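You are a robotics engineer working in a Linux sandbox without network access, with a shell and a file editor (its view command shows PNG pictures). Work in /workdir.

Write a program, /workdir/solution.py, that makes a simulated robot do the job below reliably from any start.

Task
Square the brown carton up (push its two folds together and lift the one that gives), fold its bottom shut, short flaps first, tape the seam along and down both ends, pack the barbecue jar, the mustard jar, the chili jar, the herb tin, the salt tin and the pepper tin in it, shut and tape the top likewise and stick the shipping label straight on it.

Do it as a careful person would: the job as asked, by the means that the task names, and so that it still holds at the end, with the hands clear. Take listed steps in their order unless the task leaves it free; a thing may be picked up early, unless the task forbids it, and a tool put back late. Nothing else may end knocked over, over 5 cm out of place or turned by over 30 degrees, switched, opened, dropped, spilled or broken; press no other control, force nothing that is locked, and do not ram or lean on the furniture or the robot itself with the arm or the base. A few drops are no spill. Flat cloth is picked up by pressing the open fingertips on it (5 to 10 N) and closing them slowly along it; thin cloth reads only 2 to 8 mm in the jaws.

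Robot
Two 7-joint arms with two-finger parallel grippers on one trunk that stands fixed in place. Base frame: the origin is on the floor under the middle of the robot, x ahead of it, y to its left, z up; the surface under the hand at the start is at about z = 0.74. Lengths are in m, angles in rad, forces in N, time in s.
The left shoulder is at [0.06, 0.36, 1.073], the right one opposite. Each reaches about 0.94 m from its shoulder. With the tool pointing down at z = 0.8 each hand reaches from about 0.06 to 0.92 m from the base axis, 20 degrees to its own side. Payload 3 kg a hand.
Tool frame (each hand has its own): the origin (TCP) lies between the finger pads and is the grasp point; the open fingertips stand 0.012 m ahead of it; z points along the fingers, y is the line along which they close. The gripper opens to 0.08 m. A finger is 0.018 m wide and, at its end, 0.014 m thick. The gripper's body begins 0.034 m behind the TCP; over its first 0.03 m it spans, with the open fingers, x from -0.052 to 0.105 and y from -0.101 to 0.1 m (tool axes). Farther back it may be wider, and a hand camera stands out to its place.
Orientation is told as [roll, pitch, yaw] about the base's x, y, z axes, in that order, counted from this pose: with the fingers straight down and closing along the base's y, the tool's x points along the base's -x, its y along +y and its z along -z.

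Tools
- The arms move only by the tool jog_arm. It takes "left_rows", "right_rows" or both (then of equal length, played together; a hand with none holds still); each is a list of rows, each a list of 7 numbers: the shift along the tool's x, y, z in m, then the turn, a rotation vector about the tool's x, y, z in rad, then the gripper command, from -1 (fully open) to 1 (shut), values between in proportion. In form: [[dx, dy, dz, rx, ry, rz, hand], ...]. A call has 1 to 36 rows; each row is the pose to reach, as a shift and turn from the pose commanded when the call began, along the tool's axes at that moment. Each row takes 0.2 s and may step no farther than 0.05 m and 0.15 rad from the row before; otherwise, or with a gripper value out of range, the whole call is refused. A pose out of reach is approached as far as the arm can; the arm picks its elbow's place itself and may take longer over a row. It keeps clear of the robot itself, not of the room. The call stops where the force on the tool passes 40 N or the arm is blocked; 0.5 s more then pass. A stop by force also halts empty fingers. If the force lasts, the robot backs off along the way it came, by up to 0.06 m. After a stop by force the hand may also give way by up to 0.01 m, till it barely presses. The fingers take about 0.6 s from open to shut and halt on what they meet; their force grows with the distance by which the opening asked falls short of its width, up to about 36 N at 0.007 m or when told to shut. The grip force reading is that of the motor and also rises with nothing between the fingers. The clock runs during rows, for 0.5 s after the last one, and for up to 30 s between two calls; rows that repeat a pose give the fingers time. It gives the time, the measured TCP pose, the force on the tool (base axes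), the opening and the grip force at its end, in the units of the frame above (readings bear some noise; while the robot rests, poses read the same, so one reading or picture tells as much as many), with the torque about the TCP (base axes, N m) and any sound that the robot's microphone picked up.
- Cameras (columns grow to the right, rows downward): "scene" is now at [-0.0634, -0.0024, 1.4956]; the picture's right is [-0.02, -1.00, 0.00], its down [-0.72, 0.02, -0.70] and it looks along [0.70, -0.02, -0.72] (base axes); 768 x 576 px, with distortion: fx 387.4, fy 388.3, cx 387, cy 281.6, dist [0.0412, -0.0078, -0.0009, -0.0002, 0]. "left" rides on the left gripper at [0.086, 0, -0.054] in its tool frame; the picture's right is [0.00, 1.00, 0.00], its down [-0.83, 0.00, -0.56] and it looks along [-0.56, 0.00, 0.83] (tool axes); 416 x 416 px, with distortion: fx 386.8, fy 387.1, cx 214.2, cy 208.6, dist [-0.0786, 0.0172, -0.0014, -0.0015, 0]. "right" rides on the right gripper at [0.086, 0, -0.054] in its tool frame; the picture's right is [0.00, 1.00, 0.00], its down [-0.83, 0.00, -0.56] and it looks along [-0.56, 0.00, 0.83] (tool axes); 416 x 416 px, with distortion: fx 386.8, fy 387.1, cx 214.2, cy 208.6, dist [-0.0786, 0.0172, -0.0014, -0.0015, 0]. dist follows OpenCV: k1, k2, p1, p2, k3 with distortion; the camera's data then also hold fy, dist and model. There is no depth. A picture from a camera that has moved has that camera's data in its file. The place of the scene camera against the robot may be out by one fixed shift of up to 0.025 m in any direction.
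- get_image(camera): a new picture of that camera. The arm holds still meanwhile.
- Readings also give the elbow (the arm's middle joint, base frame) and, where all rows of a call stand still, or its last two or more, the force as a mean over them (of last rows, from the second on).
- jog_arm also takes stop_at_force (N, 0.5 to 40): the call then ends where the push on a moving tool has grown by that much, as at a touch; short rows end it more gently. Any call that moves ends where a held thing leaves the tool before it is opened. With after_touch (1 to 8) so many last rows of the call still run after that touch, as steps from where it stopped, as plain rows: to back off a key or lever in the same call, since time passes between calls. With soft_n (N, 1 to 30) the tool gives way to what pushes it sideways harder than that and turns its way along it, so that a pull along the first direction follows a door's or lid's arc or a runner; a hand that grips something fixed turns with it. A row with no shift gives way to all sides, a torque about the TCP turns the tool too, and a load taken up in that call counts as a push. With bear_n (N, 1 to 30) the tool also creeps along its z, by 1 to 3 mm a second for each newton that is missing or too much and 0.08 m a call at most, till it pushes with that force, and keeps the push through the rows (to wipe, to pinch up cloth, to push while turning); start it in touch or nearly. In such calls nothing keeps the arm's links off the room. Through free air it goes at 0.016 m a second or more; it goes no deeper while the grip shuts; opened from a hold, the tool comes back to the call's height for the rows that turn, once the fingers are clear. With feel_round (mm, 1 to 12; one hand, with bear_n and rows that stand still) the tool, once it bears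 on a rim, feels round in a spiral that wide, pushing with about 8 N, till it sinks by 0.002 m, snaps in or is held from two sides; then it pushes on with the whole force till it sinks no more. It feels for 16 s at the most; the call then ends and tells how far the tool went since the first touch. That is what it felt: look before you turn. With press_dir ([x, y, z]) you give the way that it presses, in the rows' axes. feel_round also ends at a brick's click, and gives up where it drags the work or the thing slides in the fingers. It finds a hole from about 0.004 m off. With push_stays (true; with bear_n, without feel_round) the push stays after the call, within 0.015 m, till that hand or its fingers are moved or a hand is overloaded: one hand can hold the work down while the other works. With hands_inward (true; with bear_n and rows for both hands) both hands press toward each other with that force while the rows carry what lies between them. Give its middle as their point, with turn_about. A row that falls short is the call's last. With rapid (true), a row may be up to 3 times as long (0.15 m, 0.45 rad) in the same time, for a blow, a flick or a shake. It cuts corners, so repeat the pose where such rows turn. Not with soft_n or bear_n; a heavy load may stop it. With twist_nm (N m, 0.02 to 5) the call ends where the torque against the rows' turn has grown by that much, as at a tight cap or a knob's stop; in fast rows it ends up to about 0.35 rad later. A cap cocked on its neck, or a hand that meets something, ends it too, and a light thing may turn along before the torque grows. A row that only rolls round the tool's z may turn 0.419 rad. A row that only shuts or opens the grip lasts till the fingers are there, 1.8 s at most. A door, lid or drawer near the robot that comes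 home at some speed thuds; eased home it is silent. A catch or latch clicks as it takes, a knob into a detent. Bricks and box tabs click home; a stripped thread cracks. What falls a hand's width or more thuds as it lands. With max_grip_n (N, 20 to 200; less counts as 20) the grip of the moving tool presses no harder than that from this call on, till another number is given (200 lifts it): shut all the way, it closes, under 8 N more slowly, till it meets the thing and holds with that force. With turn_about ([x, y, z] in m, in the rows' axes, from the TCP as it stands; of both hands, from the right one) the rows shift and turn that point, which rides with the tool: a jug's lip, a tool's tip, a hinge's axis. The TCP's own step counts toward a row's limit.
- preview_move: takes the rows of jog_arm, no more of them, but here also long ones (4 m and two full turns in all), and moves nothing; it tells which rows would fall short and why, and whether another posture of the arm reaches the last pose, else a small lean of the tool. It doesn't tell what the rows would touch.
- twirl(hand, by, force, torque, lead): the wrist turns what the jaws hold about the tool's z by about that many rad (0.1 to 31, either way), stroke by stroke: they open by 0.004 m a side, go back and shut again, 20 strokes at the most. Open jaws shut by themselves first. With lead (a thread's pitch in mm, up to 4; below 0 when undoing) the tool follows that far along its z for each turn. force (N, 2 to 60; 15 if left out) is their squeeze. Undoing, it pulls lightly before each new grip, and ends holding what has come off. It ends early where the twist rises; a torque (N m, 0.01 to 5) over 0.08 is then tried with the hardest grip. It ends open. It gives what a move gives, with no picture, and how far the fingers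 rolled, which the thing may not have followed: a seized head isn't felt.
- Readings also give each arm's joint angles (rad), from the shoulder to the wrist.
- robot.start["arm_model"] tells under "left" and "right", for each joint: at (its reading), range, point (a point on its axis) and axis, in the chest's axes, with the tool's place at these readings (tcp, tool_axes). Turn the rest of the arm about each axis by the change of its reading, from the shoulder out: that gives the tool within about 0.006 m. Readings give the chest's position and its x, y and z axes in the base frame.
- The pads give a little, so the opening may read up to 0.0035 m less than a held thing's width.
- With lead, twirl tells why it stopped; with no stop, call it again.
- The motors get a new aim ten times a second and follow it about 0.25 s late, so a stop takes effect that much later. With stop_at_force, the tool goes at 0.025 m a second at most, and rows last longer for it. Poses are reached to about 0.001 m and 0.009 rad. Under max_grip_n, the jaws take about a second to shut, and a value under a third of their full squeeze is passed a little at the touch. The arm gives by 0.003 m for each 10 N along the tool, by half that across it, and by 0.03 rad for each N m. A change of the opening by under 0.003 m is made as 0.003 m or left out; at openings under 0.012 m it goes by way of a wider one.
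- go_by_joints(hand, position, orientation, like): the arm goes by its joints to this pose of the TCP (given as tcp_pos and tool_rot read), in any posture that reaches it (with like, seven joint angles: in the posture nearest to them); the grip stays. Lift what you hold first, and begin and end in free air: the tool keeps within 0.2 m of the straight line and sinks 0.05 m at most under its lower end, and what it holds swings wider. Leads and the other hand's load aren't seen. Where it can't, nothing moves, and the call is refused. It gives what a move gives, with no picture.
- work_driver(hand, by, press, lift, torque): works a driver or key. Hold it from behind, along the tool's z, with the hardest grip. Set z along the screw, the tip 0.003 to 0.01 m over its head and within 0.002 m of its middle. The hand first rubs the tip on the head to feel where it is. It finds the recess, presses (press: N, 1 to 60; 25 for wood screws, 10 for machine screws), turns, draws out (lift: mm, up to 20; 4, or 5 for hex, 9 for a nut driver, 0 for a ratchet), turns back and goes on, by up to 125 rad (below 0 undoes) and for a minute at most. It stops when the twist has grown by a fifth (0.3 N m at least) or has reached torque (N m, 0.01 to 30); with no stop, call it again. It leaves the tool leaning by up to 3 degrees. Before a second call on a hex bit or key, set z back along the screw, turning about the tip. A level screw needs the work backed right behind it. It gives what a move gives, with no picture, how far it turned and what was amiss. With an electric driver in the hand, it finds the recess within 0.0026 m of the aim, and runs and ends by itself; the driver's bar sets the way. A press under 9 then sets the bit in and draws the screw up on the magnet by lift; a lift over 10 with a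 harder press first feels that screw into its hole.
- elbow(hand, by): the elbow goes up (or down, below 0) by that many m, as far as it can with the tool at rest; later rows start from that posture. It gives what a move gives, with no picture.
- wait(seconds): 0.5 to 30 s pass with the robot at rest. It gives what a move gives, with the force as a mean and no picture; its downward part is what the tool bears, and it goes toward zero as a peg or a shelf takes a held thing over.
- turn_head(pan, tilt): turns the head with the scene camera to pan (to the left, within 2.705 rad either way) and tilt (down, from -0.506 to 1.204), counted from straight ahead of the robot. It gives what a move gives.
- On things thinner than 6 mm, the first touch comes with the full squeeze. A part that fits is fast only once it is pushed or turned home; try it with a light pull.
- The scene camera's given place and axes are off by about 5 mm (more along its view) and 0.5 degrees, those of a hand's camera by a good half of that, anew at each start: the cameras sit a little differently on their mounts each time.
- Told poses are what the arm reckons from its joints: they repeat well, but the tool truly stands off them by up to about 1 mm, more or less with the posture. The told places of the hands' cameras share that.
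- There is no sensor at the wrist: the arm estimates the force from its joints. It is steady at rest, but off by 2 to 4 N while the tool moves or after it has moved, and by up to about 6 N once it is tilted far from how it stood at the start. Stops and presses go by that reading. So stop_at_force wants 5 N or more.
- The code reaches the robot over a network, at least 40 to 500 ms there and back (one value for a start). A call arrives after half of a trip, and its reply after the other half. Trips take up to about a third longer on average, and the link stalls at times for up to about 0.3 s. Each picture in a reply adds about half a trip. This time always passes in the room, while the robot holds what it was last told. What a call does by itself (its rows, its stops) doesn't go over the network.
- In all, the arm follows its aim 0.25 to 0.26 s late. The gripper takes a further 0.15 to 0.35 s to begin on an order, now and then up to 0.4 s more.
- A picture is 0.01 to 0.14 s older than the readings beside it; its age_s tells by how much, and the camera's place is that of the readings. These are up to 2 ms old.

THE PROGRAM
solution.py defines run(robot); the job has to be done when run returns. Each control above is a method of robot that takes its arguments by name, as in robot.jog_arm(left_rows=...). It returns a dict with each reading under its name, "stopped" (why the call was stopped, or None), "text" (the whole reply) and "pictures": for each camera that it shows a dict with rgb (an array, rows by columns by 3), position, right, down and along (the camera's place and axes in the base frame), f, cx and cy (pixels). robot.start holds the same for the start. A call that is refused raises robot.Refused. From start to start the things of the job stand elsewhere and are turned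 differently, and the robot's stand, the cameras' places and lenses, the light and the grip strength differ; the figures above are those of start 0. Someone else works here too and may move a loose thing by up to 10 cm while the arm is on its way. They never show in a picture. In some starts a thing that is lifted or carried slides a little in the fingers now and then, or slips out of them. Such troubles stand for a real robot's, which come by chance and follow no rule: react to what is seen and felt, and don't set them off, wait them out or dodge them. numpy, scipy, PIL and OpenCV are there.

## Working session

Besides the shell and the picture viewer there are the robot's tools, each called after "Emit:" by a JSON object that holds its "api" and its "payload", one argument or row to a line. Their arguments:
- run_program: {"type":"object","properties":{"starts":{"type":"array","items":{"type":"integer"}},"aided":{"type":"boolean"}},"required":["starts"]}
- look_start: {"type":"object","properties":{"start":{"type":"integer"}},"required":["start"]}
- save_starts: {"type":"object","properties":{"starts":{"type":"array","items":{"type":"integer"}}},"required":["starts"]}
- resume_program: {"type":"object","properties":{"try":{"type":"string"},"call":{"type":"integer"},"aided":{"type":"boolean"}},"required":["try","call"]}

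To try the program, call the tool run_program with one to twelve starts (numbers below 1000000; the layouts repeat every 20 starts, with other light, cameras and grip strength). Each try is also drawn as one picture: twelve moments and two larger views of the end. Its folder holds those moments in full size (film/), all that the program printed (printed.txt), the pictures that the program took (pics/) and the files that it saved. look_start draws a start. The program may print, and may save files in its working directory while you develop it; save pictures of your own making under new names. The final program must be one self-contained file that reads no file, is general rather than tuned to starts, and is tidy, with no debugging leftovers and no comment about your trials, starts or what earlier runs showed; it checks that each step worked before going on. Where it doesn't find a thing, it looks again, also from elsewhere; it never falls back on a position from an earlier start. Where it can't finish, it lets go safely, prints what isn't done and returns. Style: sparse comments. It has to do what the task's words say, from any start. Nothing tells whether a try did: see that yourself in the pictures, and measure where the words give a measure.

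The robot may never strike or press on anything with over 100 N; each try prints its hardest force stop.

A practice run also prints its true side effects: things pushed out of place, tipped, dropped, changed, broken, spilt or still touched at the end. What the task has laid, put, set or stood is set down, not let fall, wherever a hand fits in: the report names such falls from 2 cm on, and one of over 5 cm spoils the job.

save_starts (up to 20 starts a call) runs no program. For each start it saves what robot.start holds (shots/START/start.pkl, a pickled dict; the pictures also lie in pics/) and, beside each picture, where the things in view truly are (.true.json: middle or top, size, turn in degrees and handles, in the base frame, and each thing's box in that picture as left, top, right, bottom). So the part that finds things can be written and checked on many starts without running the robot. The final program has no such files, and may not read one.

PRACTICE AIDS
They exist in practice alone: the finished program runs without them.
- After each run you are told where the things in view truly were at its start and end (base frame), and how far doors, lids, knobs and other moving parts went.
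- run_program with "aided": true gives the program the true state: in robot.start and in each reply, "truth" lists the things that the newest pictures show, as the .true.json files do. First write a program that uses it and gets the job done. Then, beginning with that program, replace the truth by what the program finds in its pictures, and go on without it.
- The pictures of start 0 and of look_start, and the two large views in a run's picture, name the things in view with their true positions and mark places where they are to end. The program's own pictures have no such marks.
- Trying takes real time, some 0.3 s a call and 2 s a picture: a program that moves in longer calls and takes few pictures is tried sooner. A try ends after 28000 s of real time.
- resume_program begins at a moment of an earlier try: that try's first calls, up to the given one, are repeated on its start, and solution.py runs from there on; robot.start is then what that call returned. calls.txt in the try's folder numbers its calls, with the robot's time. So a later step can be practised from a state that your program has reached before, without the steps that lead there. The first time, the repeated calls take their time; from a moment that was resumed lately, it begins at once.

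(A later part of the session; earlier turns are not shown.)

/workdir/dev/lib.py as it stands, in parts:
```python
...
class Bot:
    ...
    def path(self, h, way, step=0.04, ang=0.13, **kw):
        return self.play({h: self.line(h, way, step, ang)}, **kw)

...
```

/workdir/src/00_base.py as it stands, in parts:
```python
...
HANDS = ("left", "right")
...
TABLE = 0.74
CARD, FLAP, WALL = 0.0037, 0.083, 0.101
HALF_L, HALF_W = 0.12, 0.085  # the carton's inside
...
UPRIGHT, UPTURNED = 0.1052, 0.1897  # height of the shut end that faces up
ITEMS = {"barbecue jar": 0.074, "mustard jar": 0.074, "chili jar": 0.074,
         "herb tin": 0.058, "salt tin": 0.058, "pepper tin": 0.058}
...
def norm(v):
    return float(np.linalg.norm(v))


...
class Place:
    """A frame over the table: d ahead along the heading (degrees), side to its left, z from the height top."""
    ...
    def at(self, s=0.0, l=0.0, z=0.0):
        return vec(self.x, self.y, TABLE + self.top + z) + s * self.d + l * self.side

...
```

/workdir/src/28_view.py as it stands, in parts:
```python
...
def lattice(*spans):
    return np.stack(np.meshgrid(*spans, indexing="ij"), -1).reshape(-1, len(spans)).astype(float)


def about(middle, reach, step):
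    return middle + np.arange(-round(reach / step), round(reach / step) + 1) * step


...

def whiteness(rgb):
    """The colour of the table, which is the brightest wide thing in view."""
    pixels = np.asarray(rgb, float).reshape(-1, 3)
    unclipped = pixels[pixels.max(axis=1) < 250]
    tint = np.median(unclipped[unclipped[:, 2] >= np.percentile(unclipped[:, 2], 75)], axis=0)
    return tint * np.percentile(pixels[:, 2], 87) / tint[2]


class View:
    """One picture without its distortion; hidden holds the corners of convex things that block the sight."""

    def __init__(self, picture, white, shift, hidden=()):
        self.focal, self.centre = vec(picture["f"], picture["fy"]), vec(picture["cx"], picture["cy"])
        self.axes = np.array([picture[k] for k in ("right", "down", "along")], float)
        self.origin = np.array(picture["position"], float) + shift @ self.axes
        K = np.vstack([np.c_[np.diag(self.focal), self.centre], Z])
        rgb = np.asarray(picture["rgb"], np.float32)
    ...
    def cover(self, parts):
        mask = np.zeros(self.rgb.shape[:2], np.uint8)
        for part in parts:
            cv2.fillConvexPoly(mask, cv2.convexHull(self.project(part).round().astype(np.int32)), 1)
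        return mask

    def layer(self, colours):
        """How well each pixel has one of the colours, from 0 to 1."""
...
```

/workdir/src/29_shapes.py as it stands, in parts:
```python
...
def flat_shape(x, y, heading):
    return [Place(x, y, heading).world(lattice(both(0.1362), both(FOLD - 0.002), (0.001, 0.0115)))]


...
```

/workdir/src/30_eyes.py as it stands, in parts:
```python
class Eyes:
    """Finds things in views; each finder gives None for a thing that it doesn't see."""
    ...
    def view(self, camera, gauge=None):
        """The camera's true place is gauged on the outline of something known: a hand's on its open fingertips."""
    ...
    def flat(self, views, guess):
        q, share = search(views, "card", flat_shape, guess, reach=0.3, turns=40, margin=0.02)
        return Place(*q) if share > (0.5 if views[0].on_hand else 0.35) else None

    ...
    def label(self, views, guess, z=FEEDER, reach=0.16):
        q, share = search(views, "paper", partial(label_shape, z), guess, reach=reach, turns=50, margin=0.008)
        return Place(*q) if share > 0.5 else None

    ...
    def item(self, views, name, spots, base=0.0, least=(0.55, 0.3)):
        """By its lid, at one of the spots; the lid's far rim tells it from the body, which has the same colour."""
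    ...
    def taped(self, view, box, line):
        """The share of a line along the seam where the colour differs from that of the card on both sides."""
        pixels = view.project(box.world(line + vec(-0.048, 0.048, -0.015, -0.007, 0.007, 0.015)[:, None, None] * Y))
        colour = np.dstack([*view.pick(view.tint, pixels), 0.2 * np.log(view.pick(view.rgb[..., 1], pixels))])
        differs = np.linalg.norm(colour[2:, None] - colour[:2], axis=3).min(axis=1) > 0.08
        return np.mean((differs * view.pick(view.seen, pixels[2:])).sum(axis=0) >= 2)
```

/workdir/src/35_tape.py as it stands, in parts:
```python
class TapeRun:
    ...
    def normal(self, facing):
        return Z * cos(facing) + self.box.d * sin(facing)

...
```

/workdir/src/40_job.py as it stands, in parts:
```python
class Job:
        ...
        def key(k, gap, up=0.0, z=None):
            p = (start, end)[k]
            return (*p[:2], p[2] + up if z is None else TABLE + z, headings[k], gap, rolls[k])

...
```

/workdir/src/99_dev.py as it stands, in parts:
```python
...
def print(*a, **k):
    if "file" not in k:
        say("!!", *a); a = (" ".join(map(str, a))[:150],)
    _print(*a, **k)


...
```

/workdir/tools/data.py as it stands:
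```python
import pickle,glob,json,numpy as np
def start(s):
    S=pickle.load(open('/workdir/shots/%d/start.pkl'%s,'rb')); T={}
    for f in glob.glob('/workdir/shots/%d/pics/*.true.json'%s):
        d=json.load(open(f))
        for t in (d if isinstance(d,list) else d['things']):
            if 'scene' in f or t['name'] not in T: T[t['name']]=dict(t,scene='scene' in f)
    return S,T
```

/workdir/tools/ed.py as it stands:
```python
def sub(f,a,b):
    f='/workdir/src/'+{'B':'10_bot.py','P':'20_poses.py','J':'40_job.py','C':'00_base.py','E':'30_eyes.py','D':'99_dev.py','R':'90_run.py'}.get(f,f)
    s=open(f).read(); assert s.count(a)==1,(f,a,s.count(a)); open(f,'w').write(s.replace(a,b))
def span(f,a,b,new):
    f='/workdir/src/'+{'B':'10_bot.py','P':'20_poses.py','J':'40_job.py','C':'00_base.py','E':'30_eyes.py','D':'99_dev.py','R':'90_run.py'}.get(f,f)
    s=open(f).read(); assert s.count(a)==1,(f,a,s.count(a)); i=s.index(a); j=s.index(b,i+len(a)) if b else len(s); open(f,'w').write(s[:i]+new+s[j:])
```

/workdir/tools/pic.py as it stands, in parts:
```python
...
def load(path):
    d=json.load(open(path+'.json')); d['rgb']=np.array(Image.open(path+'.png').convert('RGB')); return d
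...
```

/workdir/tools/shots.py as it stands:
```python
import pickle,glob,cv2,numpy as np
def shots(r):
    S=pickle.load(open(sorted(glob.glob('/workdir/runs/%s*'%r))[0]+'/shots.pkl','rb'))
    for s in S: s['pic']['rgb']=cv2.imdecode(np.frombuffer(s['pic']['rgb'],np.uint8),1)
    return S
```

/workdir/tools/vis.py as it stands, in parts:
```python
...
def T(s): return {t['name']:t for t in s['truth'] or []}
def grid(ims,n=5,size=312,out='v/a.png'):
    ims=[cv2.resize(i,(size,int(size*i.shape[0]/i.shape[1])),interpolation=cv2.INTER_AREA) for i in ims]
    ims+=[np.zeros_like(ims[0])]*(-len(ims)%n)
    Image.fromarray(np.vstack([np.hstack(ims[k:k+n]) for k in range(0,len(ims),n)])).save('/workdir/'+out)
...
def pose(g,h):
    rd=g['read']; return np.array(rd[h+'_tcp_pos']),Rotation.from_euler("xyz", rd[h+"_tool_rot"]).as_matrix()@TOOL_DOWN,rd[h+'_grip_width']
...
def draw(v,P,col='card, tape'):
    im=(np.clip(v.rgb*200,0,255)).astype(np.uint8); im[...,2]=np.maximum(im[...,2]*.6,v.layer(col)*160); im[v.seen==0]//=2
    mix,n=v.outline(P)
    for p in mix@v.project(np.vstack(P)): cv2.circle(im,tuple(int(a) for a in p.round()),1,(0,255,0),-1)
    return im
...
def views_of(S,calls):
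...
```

View /workdir/v/a.png

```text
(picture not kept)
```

```bash
cd /workdir && cat src/29_shapes.py src/30_eyes.py
```

```text
PAD_OUTLINE = np.array([(x, y, 9.6) for x, y in ((8.2, 30), (8.2, -0.5), (0.2, -0.6), (-4, -0.5), (-7.6, 0.3), (-14, 2.8),
                                                  (-29, 9.1), (-29, 40))]) / 1000  # as the hand's camera sees it
FINGER = lattice((-0.012, 0.012), (-0.001, 0.03), (-0.03, 0.013))
TABLE_DEPTH, TABLE_HALF = 0.7, 0.7


def both(half):
    return -half, half


def drum(s, z, r, half):
    """A cylinder that lies across the heading."""
    return np.vstack([ring(s, z, l, r)[:, [0, 2, 1]] for l in both(half)])


def lying_shape(name, x, y, heading):
    return [Place(x, y, heading).world(drum(0, ITEM_R, ITEM_R, ITEMS[name] / 2 - 0.001))]


def flat_shape(x, y, heading):
    return [Place(x, y, heading).world(lattice(both(0.1362), both(FOLD - 0.002), (0.001, 0.0115)))]


def walls(*along):
    """Corners of the four walls, which meet at their inner faces."""
    return np.vstack([lattice(both(HALF_L + a), both(HALF_W + CARD - a), along) for a in (0, CARD)])


def tube_shape(x, y, heading, lean):
    l, z, s = walls(*both(0.1362)).T
    return [Place(x, y, heading).world(np.c_[s, l + z * sin(lean), z + HALF_W + CARD])]


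def box_shape(top, x, y, heading, skew, *flaps):
    """The flaps are the left and the right long one, then the far and the near short one."""
    parts = [walls(-top, -0.003)]
    long, short = (HALF_W, 0.002, HALF_L - 0.0025), (HALF_L, 0.0062, HALF_W - 0.0025)
    for inward, (off, below, half), deg in zip((-Y, Y, -X, X), (long, long, short, short), flaps):
        frame = [Z * cos(deg) + inward * sin(deg), Z * sin(deg) - inward * cos(deg), np.cross(Z, inward)]
        parts.append(lattice((0, 0.0857), both(CARD / 2), both(half)) @ frame - inward * (off + CARD / 2) - Z * below)
    return [Place(x, y, heading, top).world(part + part[:, 1:2] * X * sin(skew)) for part in parts]


def gun_shape(roll, x, y, heading):
    """The handle and the roll's hub, most of which is hidden on the gun's other side; on an edge, the handle and the roll."""
    if roll % 180:
        handle, slope = lattice((-0.117, 0.01), both(0.016), (0, 0.021)), 0.17 if roll == 90 else 0.39
        parts = [drum(0.062, 0.056, 0.054, 0.024), handle + (handle[:, :1] + 0.117) * Z * slope]
        parts += [drum(0.138, 0.149, ROLLER_R, 0.024)] * (roll == 270)
    elif roll == 180:
        parts = ring(0.0677, -0.026, 0.054, 0.0352, range(205, 336, 13)), lattice((-0.117, -0.004), both(0.0104), (0.008, 0.038))
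    else:
        parts = ring(0.0677, 0.026, 0.058, 0.0352), lattice((-0.117, 0.01), both(0.0104), (0.014, 0.046))
    return [Place(x, y, heading).world(part) for part in parts]


def handle_shape(x, y, heading):
    return [Place(x, y, heading).world(lattice(both(0.06), both(0.012), (0.012, 0.04)))]


def label_shape(z, x, y, heading):
    return [Place(x, y, heading).world(lattice(both(LABEL_L / 2), both(LABEL_W / 2), [z]))]


def table_shape(x, y, heading):
    return [Place(x, y, heading).world(lattice((0, TABLE_DEPTH), both(TABLE_HALF), (-0.025, 0)))]


def finger_shape(p, R, w, outline):
    return [p + (outline + Y * w / 2) * (1, s, 1) @ R.T for s in (1, -1)]


class Eyes:
    """Finds things in views; each finder gives None for a thing that it doesn't see."""

    def __init__(self, bot):
        self.bot = bot
        self.white, self.shifts = {}, {camera: [] for camera in ("scene", *HANDS)}

    def look(self, *cameras):
        return [self.view(camera) for camera in cameras]

    def view(self, camera, gauge=None):
        """The camera's true place is gauged on the outline of something known: a hand's on its open fingertips."""
        bot, hidden = self.bot, []
        picture = bot.call("get_image", camera=camera)["pictures"][camera]
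        white, shifts = self.white.setdefault(camera, whiteness(picture["rgb"])), self.shifts[camera]
        if camera in HANDS:
            pose = bot.pos(camera), bot.rot(camera), bot.width(camera)
            hidden = finger_shape(*pose, FINGER)
            if pose[2] > 0.074 and len(shifts) < 9:
                gauge = "dark", finger_shape(*pose, PAD_OUTLINE), (0.004, 0.004, 0.006)
        if gauge:
            colours, parts, spread = gauge
            raw = View(picture, white, np.zeros(3))
            shift, share = fit([raw], colours, lambda *by: [part - by @ raw.axes for part in parts], (0, 0, 0), spread)
            if share > 0.3 and norm(shift / spread) < 4:
                shifts.append((share, *shift))
        best = sorted(shifts)[len(shifts) // 2:] or [(0, 0, 0, 0)]
        return View(picture, white, np.median(best, axis=0)[1:], hidden)

    def gauged_scene(self, flat):
        return self.view("scene", ("card", flat_shape(*flat.key()), (0.012, 0.012, 0.012)))

    def table(self, views, guess):
        q, share = search(views, "white", table_shape, guess, reach=0.2, turns=20, margin=0.02)
        return Place(*q) if share > 0.25 else None

    def flat(self, views, guess):
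        q, share = search(views, "card", flat_shape, guess, reach=0.3, turns=40, margin=0.02)
        return Place(*q) if share > (0.5 if views[0].on_hand else 0.35) else None

    def tube(self, views, guess):
        q, share = search(views, "card", tube_shape, guess, [0], [8])
        return Place(*q[:3]) if share > 0.45 and abs(q[3]) < 15 else None

    def box(self, views, guess):
        """Where the outline doesn't fit the flaps that are expected, other angles are tried for each."""
        def fitted(how, place, flaps):
            return how(views, "card, tape", partial(box_shape, guess.top), place, (0, *flaps), (2, *(15 if a < 88 else 1 for a in flaps)))

        def filled(q):
            return filling(views, "card, tape", box_shape(guess.top, *q))

        q, share = fitted(partial(search, turns=60), guess, guess.flaps)
        for k, deg in lattice(range(4), (-60, 0, 45, 90)) if share < 0.75 else ():
            other = fitted(fit_at, Place(*q[:3]), np.where(np.arange(4) == k, deg, q[4:]))
            if other[1] > share + 0.03 and filled(other[0]) > filled(q):
                q, share = other
        return Place(*q[:3], guess.top, q[4:]) if share > 0.55 else None

    def gun(self, views, guess, reach=0.16):
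        q, share = search(views, "red", partial(gun_shape, 0), guess, reach=reach, turns=90)
        return Place(*q) if share > 0.55 else None

    def dropped_gun(self, views, guess):
        """By its handle; the head is then tried at both ends of that, on each side and each edge."""
        handle, found = Place(*search(views, "red", handle_shape, guess, reach=0.3, turns=90)[0]), []
        for end, roll, askew in product((0, 180), (0, 90, 180, 270), (-15, 0, 15)):
            colours, heading = "red, tape, card" if roll % 180 else "red", handle.heading + end + askew
            start = Place(*(handle.xy + 0.06 * vec(cos(heading), sin(heading))), heading)
            q, share = fit_at(views, colours, partial(gun_shape, roll), start, (), (), (12, 6, 3))
            if share > 0.55:
                found.append((filling(views, colours, gun_shape(roll, *q), 0.25), Place(*q, roll=roll)))
        return max(found, key=lambda f: f[0])[1] if found else None

    def label(self, views, guess, z=FEEDER, reach=0.16):
        q, share = search(views, "paper", partial(label_shape, z), guess, reach=reach, turns=50, margin=0.008)
        return Place(*q) if share > 0.5 else None

    def leaflet(self, views, guess):
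        """By the pattern of its nine drawings; gives the middle of its lower edge."""
        drawings = np.vstack([lattice((0.156, 0.055, -0.05), (0.226, 0.139)), (-0.154, 0.228), (0.107, 0.05), (-0.1, 0.05)])
        paper = np.vstack([lattice((0.205, 0.106, 0.002, -0.102, -0.2), (0.226,)), lattice((0.205, -0.115, -0.155, -0.195), (0.139,)),
                           lattice((0.18, 0.03, -0.025, -0.18), (0.03, 0.07)), lattice((0.16, 0.055), (0.093, 0.183))])
        drawings = (drawings[:, None] + lattice(both(0.014), both(0.01))).reshape(-1, 2)
        l, up = np.vstack([drawings, paper, paper]).T
        bright = np.arange(len(l)) >= len(drawings)
        spots = lattice(about(guess.x, 0.2, 0.008), about(guess.y, 0.3, 0.008), about(guess.heading, 24, 4))
        view = views[0]
        blue = view.pick(view.rgb[..., 2], view.project(placed(spots, np.c_[up * sin(30), l, up * cos(30)])))
        match = (blue[:, bright].mean(axis=1) - blue[:, ~bright].mean(axis=1)) * bright.std() / (blue.std(axis=1) + 0.01)
        return Place(*spots[match.argmax()]) if match.max() > 0.75 else None

    def item(self, views, name, spots, base=0.0, least=(0.55, 0.3)):
        """By its lid, at one of the spots; the lid's far rim tells it from the body, which has the same colour."""
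        view, z = views[0], base + ITEMS[name]
        away = np.degrees(np.arctan2(*(spots - view.origin[:2]).T[::-1]))
        lid = np.vstack([ring(0, 0, z, 0.019, range(0, 360, 30)), ring(0, 0, z, 0.008, range(0, 360, 90))])
        place, score = locate([(view, name, True, lid), (view, name, False, ring(0, 0, z, 0.032, range(-105, 106, 15)))], np.c_[spots, away])
        q, share = fit([view], name, lambda x, y: [ring(x, y, TABLE + z, 0.0247)], (place.x, place.y), (0.005, 0.005), (6, 3))
        return Place(*q) if score > least[0] and share > least[1] else None

    def fallen_item(self, views, name, spots):
        """Standing, or lying with its lid to the left."""
        view, standing = views[0], self.item(views, name, spots, least=(0.35, 0.51))
        if standing:
            return standing
        blob = np.vstack([ring(0, 0, 0.045, r, range(0, 360, 30)) for r in (0.007, 0.016)])
        middle = locate([(view, name, True, blob), (view, name, False, ring(0, 0, 0.03, 0.065))], np.c_[spots, 0 * spots[:, 0]])[0]
        (x, y, heading), share = max((search(views, name, partial(lying_shape, name), Place(middle.x, middle.y, heading),
                                             reach=0.025, turns=10, margin=0.005) for heading in range(0, 180, 30)), key=lambda f: f[1])
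        ways = Place(x, y, heading, roll=90), Place(x, y, heading + 180, roll=90)
        return max(ways, key=lambda item: self.lid_signs(view, name, item)) if share > 0.33 else None

    def lid_signs(self, view, name, item):
        """A jar's label lies toward its foot; a tin has a bright line all round below its lid."""
        near = math.degrees(math.atan2(view.origin[2] - TABLE, item.local(view.origin)[0]))
        arc = ring(0, ITEM_R, 0, ITEM_R, about(near, 70, 5))[:, [0, 2, 1]]
        lines = about(-0.018, 0.008, 0.002) if "jar" in name else about(0.015, 0.006, 0.0005)
        pixels = view.project(item.world(arc + lines[:, None, None] * Y))
        light = view.pick(view.rgb[..., 0 if name == "salt tin" else 2], pixels)
        return light.mean() if "jar" in name else np.percentile(light, 20, axis=1).max()

    def taped(self, view, box, line):
        """The share of a line along the seam where the colour differs from that of the card on both sides."""
        pixels = view.project(box.world(line + vec(-0.048, 0.048, -0.015, -0.007, 0.007, 0.015)[:, None, None] * Y))
        colour = np.dstack([*view.pick(view.tint, pixels), 0.2 * np.log(view.pick(view.rgb[..., 1], pixels))])
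        differs = np.linalg.norm(colour[2:, None] - colour[:2], axis=3).min(axis=1) > 0.08
        return np.mean((differs * view.pick(view.seen, pixels[2:])).sum(axis=0) >= 2)
```

```bash
cd /workdir && cat tools/vis.py | head -70; cat tools/regress.py | head -60; sed -n 1,50p tools/scene_test.py
```

```text
"""offline helpers: the program's namespace and true models"""
import sys,glob,pickle; sys.path.insert(0,'/workdir/tools')
from shots import *
from data import start
from PIL import Image
exec(''.join(open(f).read() for f in sorted(glob.glob('/workdir/src/[0-9]*.py')) if 'dev' not in f and '90_' not in f))
np.set_printoptions(precision=3,suppress=True,linewidth=200)
def T(s): return {t['name']:t for t in s['truth'] or []}
def grid(ims,n=5,size=312,out='v/a.png'):
    ims=[cv2.resize(i,(size,int(size*i.shape[0]/i.shape[1])),interpolation=cv2.INTER_AREA) for i in ims]
    ims+=[np.zeros_like(ims[0])]*(-len(ims)%n)
    Image.fromarray(np.vstack([np.hstack(ims[k:k+n]) for k in range(0,len(ims),n)])).save('/workdir/'+out)
from functools import partial
FING=lattice(both(.012),(-.001,.03),(-.03,.013))
def pose(g,h):
    rd=g['read']; return np.array(rd[h+'_tcp_pos']),Rotation.from_euler("xyz", rd[h+"_tool_rot"]).as_matrix()@TOOL_DOWN,rd[h+'_grip_width']
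def calib(S):
    W={};SH={h:[] for h in HANDS}
    for g in S:
        h=g['cam']; W.setdefault(h,whiteness(g['pic']['rgb']))
        if h!='scene' and pose(g,h)[2]>0.074:
            v=View(g['pic'],W[h],np.zeros(3)); parts=finger_shape(*pose(g,h),PAD_OUTLINE)
            q,sh=fit([v],'dark',lambda *t:[p-np.array(t)@v.axes for p in parts],(0,0,0),(.004,.004,.006)); SH[h].append([*q,sh])
    return W,{h:np.array(a) for h,a in SH.items()}
def draw(v,P,col='card, tape'):
    im=(np.clip(v.rgb*200,0,255)).astype(np.uint8); im[...,2]=np.maximum(im[...,2]*.6,v.layer(col)*160); im[v.seen==0]//=2
    mix,n=v.outline(P)
    for p in mix@v.project(np.vstack(P)): cv2.circle(im,tuple(int(a) for a in p.round()),1,(0,255,0),-1)
    return im
RUNS=['053_start0','053_start4','053_start6','053_start9','047_start11']
def groups(r):
    S=shots(r); W,SH=calib(S); C={h:np.median(a[a[:,3]>=np.median(a[:,3]),:3],0) for h,a in SH.items()}; k=0
    while k<len(S):
        s=S[k]; grp=[s]
        if k+1<len(S) and S[k+1].get('what')==s.get('what') and S[k+1]['call']==s['call']+1: grp.append(S[k+1])
        k+=len(grp); t={}
        for g in grp: t.update(T(g))
        if s['cam']=='scene' or 'what' not in s: continue
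        yield s,t,[View(g['pic'],W[g['cam']],C[g['cam']],finger_shape(*pose(g,g['cam']),FING)) for g in grp]
def views_of(S,calls):
    out=[]
    for g in S:
        if g['call'] in calls:
            h=g['cam']; src=next((k for k in S if k['call']>=g['call'] and 'shifts' in k),None)
            sh=sorted(src['shifts'][h]); sh=np.median(sh[len(sh)//2:] or [(0,0,0,0)],0)[1:]
            out.append(View(g['pic'],src['white'].get(h,whiteness(g['pic']['rgb'])),sh,finger_shape(*pose(g,h),FING) if h!='scene' else ()))
    return out
"""regress.py RUNGLOB...: reruns the two-view finders on stored shots"""
import sys,os; os.environ['OMP_NUM_THREADS']=os.environ['OPENBLAS_NUM_THREADS']='1'; sys.path.insert(0,'/workdir/tools')
import vis; from vis import *
from multiprocessing import Pool
cv2.setNumThreads(1)
def one(run):
    S=shots(run); E=Eyes(None); out=[]; last=[]
    s0=vis.search
    def spy(*a,**k):
        r=s0(*a,**k); last.append(r[1]); return r
    vis.search=spy
    for a,b in zip(S,S[1:]):
        if a.get('what') in ('box','flat','tube') and b.get('what')==a['what'] and (a['cam'],b['cam'])==HANDS and b['call']==a['call']+1:
            t={**T(a),**T(b)}.get('brown carton inside')
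            G=Place(*a['guess'][0],a['guess'][1],a['guess'][2]); last.clear()
            f=getattr(E,a['what'])(views_of(S,[a['call'],b['call']]),G); e=h=np.nan
            if t and f:
                yaw=t['yaw']+90*(a['what']!='box'); P=Place(*t['top'][:2],yaw)
                p=P.at(0.045,-0.085) if a['what']=='flat' else P.at(0.045) if a['what']=='tube' else P.at()
                e=norm(f.xy-p[:2])*1000; h=(f.heading-yaw+90)%180-90
            out.append((run,a['call'],a['what'],last[0],e,h,None if not f else f.flaps))
    vis.search=s0
    return out
if __name__=='__main__':
    runs=sorted(d[14:] for g in sys.argv[2:] for d in glob.glob('/workdir/runs/'+g))
    R=sum(Pool(os.cpu_count()).map(one,runs),[]); pickle.dump(R,open(sys.argv[1],'wb'))
    for w in ('flat','tube','box'):
        a=np.array([r[3:6] for r in R if r[2]==w])
        print(w,len(a),'share p0,2,10,50',np.percentile(a[:,0],[0,2,10,50]),'err p50,90,100',np.nanpercentile(a[:,1],[50,90,100]),'deg',np.nanpercentile(abs(a[:,2]),[50,90,100]))
"""scene finders on saved starts"""
import sys,os; os.environ['OMP_NUM_THREADS']=os.environ['OPENBLAS_NUM_THREADS']='1'; sys.path.insert(0,'/workdir/tools')
import vis; from vis import *
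from multiprocessing import Pool
cv2.setNumThreads(1)
def one(s):
    S,T=start(s); pic=S['pictures']['scene']; W=whiteness(pic['rgb']); E=Eyes(None)
    sc=[]
    l0=vis.locate
    def spy(*a,**k):
        r=l0(*a,**k); sc.append(r[1]); return r
    f0=vis.fit; sh=[]
    def spy2(*a,**k):
        r=f0(*a,**k); sh.append(r[1]); return r
    vis.locate=spy; vis.fit=spy2
    v=[View(pic,W,np.zeros(3))]
    out={}
    def tru(n):
        return next((t for k,t in T.items() if n in k and t['scene']),None)
    c=T['brown carton inside']; h=c['yaw']+90; flat=Place(*Place(*c['top'][:2],h).at(0.045,-0.085)[:2],h)
    f=E.flat(v,Place(0.52,0)); out['flat']=(f and f.gap(flat),sh[-1],0)
    raw=v[0]; parts=flat_shape(*flat.key())
    shift,share=f0([raw],'card',lambda *by:[p-by@raw.axes for p in parts],(0,0,0),(0.012,)*3)
    v=[View(pic,W,shift if share>0.3 else np.zeros(3))]
    table=E.table(v,Place(flat.x-0.2,flat.y-0.05)); out['table']=(table and 0,sh[-1],0)
    table=table or Place(flat.x-0.2,flat.y-0.05)
    t=tru('tape gun')
    g=Place(*Place(*T['red tape gun']['handles'][0][:2],T['red tape gun']['yaw']).at(0.0585)[:2],T['red tape gun']['yaw']) if 'red tape gun' in T else Place(*table.at(0.25,-0.3)[:2])
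    if t:
        f=E.gun(v,Place(*table.at(0.25,-0.3)[:2]),0.3); out['gun']=(f and f.gap(g),sh[-1],0)
    t=tru('leaflet')
    if t:
        f=E.leaflet(v,Place(*table.at(0.5)[:2])); out['leaflet']=(f and f.gap(Place(*Place(*t['centre'][:2],t['yaw']+90).at(-0.075)[:2])),0,0)
    t=tru('shipping label')
    if t:
        f=E.label(v,Place(*g.at(0.03,-0.19)[:2]),reach=0.2); out['label']=(f and norm(f.xy-t['centre'][:2]),sh[-1],0)
    spots=table.world(lattice(np.arange(0,TABLE_DEPTH,0.005),np.arange(-0.3,TABLE_HALF,0.005),[0]))[:,:2]; spots=spots[g.local(spots)[1]>0.1]
    for n in ITEMS:
        t=tru(n)
        if t:
            f=E.item(v,n,spots,least=(0,-1)); out[n]=(norm(f.xy-t['centre'][:2]),sh[-1],sc[-1])
    vis.locate=l0; vis.fit=f0
    px=np.asarray(pic['rgb']).reshape(-1,3)
    return s,W,(px.max(1)>=250).mean(),out
if __name__=='__main__':
    ss=sorted(int(d) for d in os.listdir('/workdir/shots'))
    R=Pool(2).map(one,ss); pickle.dump(R,open('/workdir/v/scene.pkl','wb'))
    for s,W,clip,out in R:
        bad=[(k,v) for k,v in out.items() if v[0] is None or v[0]>0.02 or (k in ITEMS and (v[2]<0.65 or v[1]<0.4))]
        if bad or clip>0.05: print(s,W.round(),'clip %.2f'%clip,'; '.join('%s e%s sh%.2f sc%.2f'%(k,v[0] if v[0] is None else round(v[0]*1000),v[1],v[2]) for k,v in bad))
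```

```bash
cd /workdir && cat > /tmp/t137.py <<'E'
import sys; sys.path.insert(0,'/workdir/tools')
from vis import *
S=shots('104_start137')
a,b=S[1],S[2]
print(a['cam'],b['cam'],a['white'],a['shifts'])
V=views_of(S,[a['call'],b['call']])
c=T(S[0])['brown carton inside']; h=c['yaw']+90; flat=Place(*Place(*c['top'][:2],h).at(0.045,-0.085)[:2],h)
for v,g in zip(V,(a,b)):
    m=cv2.erode(v.cover(flat_shape(*flat.key())),np.ones((9,9)))*v.seen>0
    print(g['cam'],'card tint',np.percentile(v.tint[m],[5,50,95],axis=0).T,'light',np.percentile(v.rgb.max(2)[m],[5,50,95]),'like',v.layer('card')[m].mean(), 'raw',np.median(g['pic']['rgb'][m],axis=0))
    print(np.percentile(g['pic']['rgb'].reshape(-1,3),[60,70,87,95],axis=0))
grid([draw(v,flat_shape(*flat.key()),'card') for v in V],2,416)
E
python3 /tmp/t137.py
```

```text
left right {'scene': array([218.199, 209.149, 182.   ]), 'left': array([220., 225., 205.]), 'right': array([336.833, 277.3  , 235.   ])} {'scene': [], 'left': [(np.float64(0.6341463414634146), np.float64(-0.0009500483548199272), np.float64(0.0020606525220197257), np.float64(-0.004010765499054647))], 'right': [(np.float64(0.6666666666666666), np.float64(0.0007514784759116583), np.float64(-0.0012433419061464496), np.float64(0.0016683253313677145))]}
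left card tint [[ 0.18   0.197  0.216]
 [-0.304 -0.29  -0.27 ]] light [0.586 0.712 0.775] like 0.9966119 raw [155. 129.  88.]
[[189. 190. 174.]
 [201. 204. 186.]
 [220. 225. 205.]
 [225. 230. 211.]]
right card tint [[ 0.046  0.059  0.078]
 [-0.274 -0.261 -0.243]] light [0.539 0.611 0.65 ] like 0.14541243 raw [202. 157. 102.]
[[251. 235. 205.]
 [254. 253. 223.]
 [255. 255. 235.]
 [255. 255. 240.]]
```

View /workdir/v/a.png

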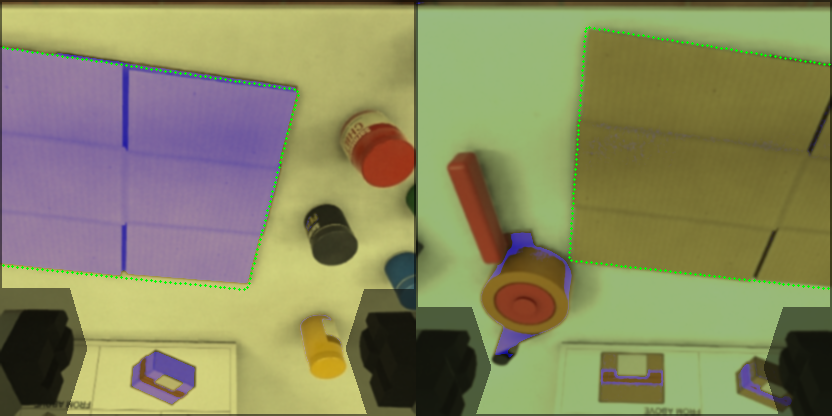

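```bash
cd /workdir && cat tools/shots.py | head -30; cat > /tmp/whites.py <<'E'
import sys; sys.path.insert(0,'/workdir/tools')
from vis import *
import os,re
seen={}
for d in sorted(glob.glob('/workdir/runs/*/shots.pkl')):
    run=d.split('/')[-2]; n=int(run.split('start')[1])
    if int(run[:3])<58: continue
    if os.path.getsize(d)<1.2e7 and n!=137: continue
    seen[n]=run
out={}
for n,run in sorted(seen.items()):
    S=pickle.load(open('/workdir/runs/%s/shots.pkl'%run,'rb'))
    if S[0]['step']!='find the things': continue
    first={}
    for g in S:
        if g['cam'] not in first: first[g['cam']]=cv2.imdecode(np.frombuffer(g['pic']['rgb'],np.uint8),1)
    out[run]=first
pickle.dump(out,open('/workdir/v/firsts.pkl','wb'))
print(len(out))
for cam in ('scene','left','right'):
    W=np.array([whiteness(f[cam]) for f in out.values()]); C=np.array([(f[cam].max(2)>=250).mean() for f in out.values()])
    print(cam,'G',np.percentile(W[:,1],[0,5,50,95,100]),'r',np.percentile(np.log(W[:,0]/W[:,1]),[0,5,50,95,100]),'b',np.percentile(np.log(W[:,2]/W[:,1]),[0,5,50,95,100]),'clip',np.percentile(C,[50,80,90,95,100]))
E
python3 /tmp/whites.py
```

```text
import pickle,glob,cv2,numpy as np
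def shots(r):
    S=pickle.load(open(sorted(glob.glob('/workdir/runs/%s*'%r))[0]+'/shots.pkl','rb'))
    for s in S: s['pic']['rgb']=cv2.imdecode(np.frombuffer(s['pic']['rgb'],np.uint8),1)
    return S
103
scene G [127.    178.3   202.    227.345 276.016] r [0.005 0.015 0.057 0.1   0.131] b [-0.181 -0.159 -0.12  -0.06  -0.043] clip [0.001 0.007 0.02  0.042 0.435]
left G [152.    171.082 198.857 226.948 252.54 ] r [-0.061  0.001  0.064  0.114  0.24 ] b [-0.271 -0.178 -0.13  -0.065 -0.044] clip [0.    0.    0.002 0.035 0.281]
right G [165.    179.    204.    236.897 277.3  ] r [-0.018  0.005  0.062  0.109  0.194] b [-0.195 -0.181 -0.131 -0.071 -0.049] clip [0.    0.    0.018 0.101 0.405]
```

```bash
cd /workdir && cat > tools/stress.py <<'E'
"""stress.py OUT.pkl 'CASES' RUN...: reruns all finders on stored shots with another exposure and cast"""
import sys,os; os.environ['OMP_NUM_THREADS']=os.environ['OPENBLAS_NUM_THREADS']='1'; sys.path.insert(0,'/workdir/tools')
import vis; from vis import *
from multiprocessing import Pool
cv2.setNumThreads(1)
CASES={'same':None,'hotwarm':(285,.14,-.2),'hotcold':(285,-.02,-.05),'hotmid':(300,.06,-.13),'dimwarm':(120,.14,-.2),'dimcold':(120,-.02,-.05),'warm':(245,.15,-.2)}
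class Fake:
    def call(s,name,camera): return {'pictures':{camera:s.g['pic']}}
    def pos(s,h): return pose(s.g,h)[0]
    def rot(s,h): return pose(s.g,h)[1]
    def width(s,h): return pose(s.g,h)[2]
def transformed(run,case):
    S=shots(run); K={}
    rng=np.random.default_rng(0)
    for g in S:
        if CASES[case]:
            G,r,b=CASES[case]
            if g['cam'] not in K: K[g['cam']]=G*np.exp([r,0,b])/whiteness(g['pic']['rgb'])
            im=g['pic']['rgb']*K[g['cam']]
            g['pic']['rgb']=np.clip(im+rng.normal(0,2.5*(G<150),im.shape),0,255).astype(np.uint8)
    return S
def one(job):
    run,case=job; S=transformed(run,case); B=Fake(); E=Eyes(B); out=[]; sh=[]; sc=[]
    s0,f0,l0=vis.search,vis.fit,vis.locate
    def spy(fn,to):
        def w(*a,**k):
            r=fn(*a,**k); to.append(r[1]); return r
        return w
    ss=[]; vis.search,vis.fit,vis.locate=spy(s0,ss),spy(f0,sh),spy(l0,sc)
    k=0; box=None
    while k<len(S):
        grp=[S[k]]
        if k+1<len(S) and S[k+1].get('what')==S[k].get('what') and S[k+1]['call']==S[k]['call']+1 and S[k+1]['cam']!=S[k]['cam']: grp.append(S[k+1])
        k+=len(grp); V=[]; t={}
        for g in grp: B.g=g; V.append(E.view(g['cam'])); t.update(T(g))
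        s=grp[0]; w=s.get('what'); ss.clear(); sh.clear(); sc.clear(); f=p=None
        if s['cam']=='scene' or not w: continue
        if w=='tails':
            parts=lattice(np.arange(0,.116,.005),[0],[0]),lattice([HALF_L+CARD],[0],about(-.026,.016,.004))
            out.append((run,case,s['call'],w,min(E.taped(v,box,part*(sg,1,1)) for v,sg in zip(V,(1,-1)) for part in parts),0,0)); continue
        if w=='item':
            c=t.get(s['guess'])
            if not c: continue
            p=np.array(c['centre'][:2]); inside=c['centre'][2]-TABLE-ITEMS[s['guess']]/2>0.002
            spots=lattice(about(p[0],.1,.004),about(p[1],.1,.004))
            f=E.item(V,s['guess'],spots,0.006*inside); out.append((run,case,s['call'],s['guess'],sh[-1],norm(f.xy-p)*1000 if f else np.nan,sc[-1])); continue
        if w not in ('flat','tube','box','gun','label'): continue
        G=Place(*s['guess'][0],s['guess'][1],s['guess'][2]); c=t.get({'gun':'red tape gun','label':'shipping label'}.get(w,'brown carton inside'))
        if w=='label':
            top=len(V)>1
            if top and not (c and c['centre'][2]>0.83): continue
            f=E.label(V,G,*((UPRIGHT,.06) if top else ())); w+='top'*top; p=c and c['centre'][:2]
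        else:
            f=getattr(E,w)(V,G)
            if c and w=='gun': p=Place(*c['handles'][0][:2],c['yaw']).at(.0585)[:2]
            elif c:
                P=Place(*c['top'][:2],c['yaw']+90*(w!='box')); p=(P.at(.045,-.085) if w=='flat' else P.at(.045) if w=='tube' else P.at())[:2]
            if w=='box': box=f or G
        out.append((run,case,s['call'],w,ss[0],np.nan if not f else 0 if p is None else norm(f.xy-p)*1000,0))
    vis.search,vis.fit,vis.locate=s0,f0,l0
    return out,{h:(E.white[h],np.median(sorted(E.shifts[h])[len(E.shifts[h])//2:] or [(0,0,0,0)],0)) for h in HANDS}
if __name__=='__main__':
    cases=sys.argv[2].split(); jobs=[(r,c) for r in sys.argv[3:] for c in cases]
    RR=Pool(2).map(one,jobs,1); R=sum((r[0] for r in RR),[]); pickle.dump((jobs,RR),open(sys.argv[1],'wb'))
    for c in cases:
        print('==',c,'white err',*[np.log(r[1][h][0]/(CASES[c][0]*np.exp([CASES[c][1],0,CASES[c][2]]))).round(2) for j,r in zip(jobs,RR) if j[1]==c and CASES[c] for h in HANDS][:4])
        line=[]
        for w in ('flat','tube','box','gun','label','labeltop',*ITEMS):
            a=np.array([r[4:] for r in R if r[3]==w and r[1]==c])
            if len(a): line.append('%s %d/%d sh%.2f%s e%.0f'%(w.split()[0],np.isnan(a[:,1]).sum(),len(a),a[:,0].min(),' sc%.2f'%a[:,2].min() if w in ITEMS else '',np.nan_to_num(a[:,1]).max()))
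        print(' | '.join(line)); print('  tails',np.round([r[4] for r in R if r[3]=='tails' and r[1]==c],1))
E
time python3 tools/stress.py v/st0.pkl 'same hotwarm hotcold dimwarm dimcold' 104_start130 104_start133
```

```text
== same white err
flat 0/6 sh0.76 e3 | tube 0/4 sh0.70 e6 | box 0/60 sh0.80 e4 | gun 0/8 sh0.98 e1 | label 0/6 sh0.69 e2 | labeltop 0/2 sh1.00 e1 | barbecue 0/8 sh0.65 sc0.98 e2 | mustard 0/10 sh0.79 sc1.00 e2 | chili 0/8 sh0.61 sc1.00 e2 | herb 0/8 sh0.52 sc0.96 e2 | salt 0/9 sh0.54 sc0.99 e2 | pepper 0/8 sh0.60 sc0.99 e3
  tails [1. 1. 1. 1.]
== hotwarm white err [ 0.46  0.29 -0.  ] [ 0.34  0.18 -0.  ] [ 0.46  0.28 -0.  ] [ 0.45  0.27 -0.  ]
flat 6/6 sh0.07 e0 | tube 4/4 sh0.01 e0 | box 60/60 sh0.00 e0 | gun 1/8 sh0.52 e5 | label 6/6 sh0.00 e0 | labeltop 2/2 sh0.00 e0 | barbecue 8/8 sh0.00 sc0.10 e0 | mustard 6/10 sh0.00 sc0.10 e3 | chili 1/8 sh0.21 sc0.70 e3 | herb 8/8 sh0.00 sc0.16 e0 | salt 9/9 sh0.06 sc0.22 e0 | pepper 8/8 sh0.00 sc0.16 e0
  tails [1. 1. 1. 1.]
== hotcold white err [-0.03 -0.05 -0.06] [-0.03 -0.05 -0.06] [-0.03 -0.05 -0.06] [-0.03 -0.06 -0.06]
flat 0/6 sh0.75 e3 | tube 0/4 sh0.71 e6 | box 0/60 sh0.81 e4 | gun 0/8 sh0.98 e1 | label 0/6 sh0.68 e2 | labeltop 0/2 sh0.93 e1 | barbecue 0/8 sh0.57 sc0.99 e2 | mustard 0/10 sh0.79 sc1.00 e2 | chili 0/8 sh0.61 sc1.00 e2 | herb 0/8 sh0.54 sc0.97 e2 | salt 0/9 sh0.54 sc0.99 e2 | pepper 0/8 sh0.61 sc0.99 e3
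  tails [1. 1. 1. 1.]
== dimwarm white err [-0.  0. -0.] [-0.  0. -0.] [-0.01  0.   -0.  ] [-0.02 -0.01 -0.  ]
flat 0/6 sh0.77 e3 | tube 0/4 sh0.69 e6 | box 0/60 sh0.78 e4 | gun 0/8 sh0.98 e1 | label 0/6 sh0.69 e2 | labeltop 0/2 sh1.00 e1 | barbecue 0/8 sh0.70 sc0.78 e2 | mustard 0/10 sh0.78 sc1.00 e2 | chili 0/8 sh0.67 sc0.98 e2 | herb 0/8 sh0.54 sc0.96 e2 | salt 0/9 sh0.55 sc0.98 e2 | pepper 0/8 sh0.62 sc0.96 e3
  tails [1. 1. 1. 1.]
== dimcold white err [ 0.  0. -0.] [ 0.    0.01 -0.  ] [ 0.  0. -0.] [-0.02 -0.01 -0.  ]
flat 0/6 sh0.77 e3 | tube 0/4 sh0.69 e6 | box 0/60 sh0.81 e4 | gun 0/8 sh0.98 e1 | label 0/6 sh0.69 e2 | labeltop 0/2 sh1.00 e1 | barbecue 0/8 sh0.64 sc0.79 e2 | mustard 0/10 sh0.73 sc1.00 e2 | chili 0/8 sh0.70 sc0.98 e2 | herb 0/8 sh0.52 sc0.96 e2 | salt 0/9 sh0.56 sc0.99 e2 | pepper 0/8 sh0.61 sc0.95 e3
  tails [1. 1. 1. 1.]
real	1m11.597s
user	2m5.174s
sys	0m1.850s
```

```bash
cd /workdir && python3 - <<'E'
import sys; sys.path.insert(0,'tools')
from ed import *
span('28_view.py','def whiteness(rgb):','class View','''def whiteness(rgb):
    """The colour of the table, which is the brightest wide thing in view; where it is overexposed, its shadows give the tint."""
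    pixels = cv2.blur(np.asarray(rgb, np.float32), (3, 3)).reshape(-1, 3)
    blue, unclipped = np.percentile(pixels[:, 2], 87), pixels[pixels.max(axis=1) < 247]
    count = max(np.sum(unclipped[:, 2] > 0.62 * blue) // 2, 400)
    tint = np.median(unclipped[np.argsort(-unclipped[:, 2])[:count]], axis=0)
    return tint * blue / tint[2]


''')
E
cat > /tmp/w2.py <<'E'
import sys; sys.path.insert(0,'/workdir/tools')
from vis import *
F=pickle.load(open('/workdir/v/firsts.pkl','rb'))
def old(rgb):
    pixels = np.asarray(rgb, float).reshape(-1, 3)
    unclipped = pixels[pixels.max(axis=1) < 250]
    tint = np.median(unclipped[unclipped[:, 2] >= np.percentile(unclipped[:, 2], 75)], axis=0)
    return tint * np.percentile(pixels[:, 2], 87) / tint[2]
for cam in ('scene','left','right'):
    D=np.array([np.log(whiteness(f[cam])/old(f[cam])) for f in F.values()]); D=D-D[:,1:2]
    print(cam,'new-old',np.percentile(D[:,[0,2]],[0,5,50,95,100],axis=0).T.round(3))
    for G,r,b in ((285,.14,-.2),(300,.06,-.13),(320,.1,-.15),(255,.14,-.2)):
        E=[]
        for f in F.values():
            im=f[cam]
            if (im.max(2)>=250).mean()>0.01: continue
            W=G*np.exp([r,0,b]); e=np.log(whiteness(np.clip(im*W/whiteness(im),0,255).astype(np.uint8))/W); E.append([e[0]-e[1],e[2]-e[1],e[1]])
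        print('   ',G,np.percentile(E,[0,50,100],axis=0).T.round(2).tolist())
print(whiteness(F['104_start137']['right']))
E
python3 /tmp/w2.py; python3 tools/stress.py v/st0.pkl 'hotwarm hotmid warm' 104_start130 104_start133
```

```text
scene new-old [[-0.013 -0.003  0.001  0.005  0.009]
 [-0.008 -0.005 -0.001  0.003  0.007]]
    285 [[-0.02, -0.01, 0.0], [0.01, 0.02, 0.04], [-0.04, -0.03, -0.01]]
    300 [[-0.01, -0.0, 0.01], [0.0, 0.02, 0.03], [-0.06, -0.05, -0.04]]
    320 [[-0.03, -0.01, 0.01], [-0.01, 0.02, 0.04], [-0.12, -0.1, -0.07]]
    255 [[-0.01, -0.01, 0.01], [-0.01, 0.01, 0.02], [-0.02, -0.01, 0.01]]
left new-old [[-0.006 -0.003 -0.     0.004  0.004]
 [-0.005 -0.004  0.     0.004  0.005]]
    285 [[-0.08, -0.01, -0.0], [-0.02, -0.0, 0.11], [-0.12, -0.0, 0.02]]
    300 [[-0.02, -0.0, 0.01], [-0.02, -0.0, 0.07], [-0.11, -0.03, -0.01]]
    320 [[-0.41, -0.02, 0.0], [-0.02, 0.02, 0.53], [-0.61, -0.1, -0.06]]
    255 [[-0.01, -0.0, 0.01], [-0.02, -0.01, 0.01], [-0.01, 0.0, 0.02]]
right new-old [[-0.126 -0.003  0.     0.003  0.004]
 [-0.005 -0.004  0.001  0.003  0.03 ]]
    285 [[-0.02, -0.0, 0.01], [-0.02, -0.01, 0.02], [-0.02, 0.0, 0.02]]
    300 [[-0.0, 0.0, 0.02], [-0.01, -0.0, 0.01], [-0.04, -0.03, -0.02]]
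    320 [[-0.02, -0.01, 0.01], [-0.02, -0.0, 0.03], [-0.11, -0.08, -0.06]]
    255 [[-0.01, 0.0, 0.01], [-0.02, -0.01, 0.0], [-0.0, 0.0, 0.01]]
[287.836 268.8   234.778]
== hotwarm white err [-0.    0.01 -0.  ] [ 0.01  0.01 -0.  ] [-0.03 -0.02 -0.  ] [ 0.01  0.01 -0.  ]
flat 0/6 sh0.76 e3 | tube 0/4 sh0.70 e6 | box 0/60 sh0.81 e4 | gun 0/8 sh0.98 e1 | label 0/6 sh0.61 e2 | labeltop 0/2 sh0.99 e1 | barbecue 0/8 sh0.55 sc0.97 e2 | mustard 0/10 sh0.67 sc0.70 e2 | chili 0/8 sh0.62 sc0.99 e2 | herb 0/8 sh0.54 sc0.74 e3 | salt 1/9 sh0.39 sc0.53 e2 | pepper 0/8 sh0.61 sc0.99 e3
  tails [1. 1. 1. 1.]
== hotmid white err [-0.03 -0.03 -0.03] [-0.02 -0.03 -0.03] [-0.04 -0.04 -0.03] [-0.02 -0.03 -0.03]
flat 0/6 sh0.75 e3 | tube 0/4 sh0.72 e6 | box 0/60 sh0.77 e4 | gun 0/8 sh0.98 e1 | label 0/6 sh0.69 e2 | labeltop 0/2 sh0.95 e1 | barbecue 0/8 sh0.54 sc0.98 e2 | mustard 0/10 sh0.70 sc0.83 e2 | chili 0/8 sh0.64 sc0.99 e2 | herb 0/8 sh0.54 sc0.94 e2 | salt 0/9 sh0.56 sc0.91 e2 | pepper 0/8 sh0.61 sc0.99 e3
  tails [1. 1. 1. 1.]
== warm white err [-0.  0. -0.] [ 0.01  0.   -0.  ] [ 0.01  0.01 -0.  ] [ 0.01 -0.   -0.  ]
flat 0/6 sh0.76 e3 | tube 0/4 sh0.71 e6 | box 0/60 sh0.78 e4 | gun 0/8 sh0.98 e1 | label 0/6 sh0.69 e2 | labeltop 0/2 sh1.00 e1 | barbecue 0/8 sh0.58 sc0.97 e2 | mustard 0/10 sh0.68 sc1.00 e2 | chili 0/8 sh0.64 sc0.99 e2 | herb 0/8 sh0.53 sc0.92 e2 | salt 0/9 sh0.54 sc0.98 e2 | pepper 0/8 sh0.60 sc0.99 e3
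  tails [1. 1. 1. 1.]
```

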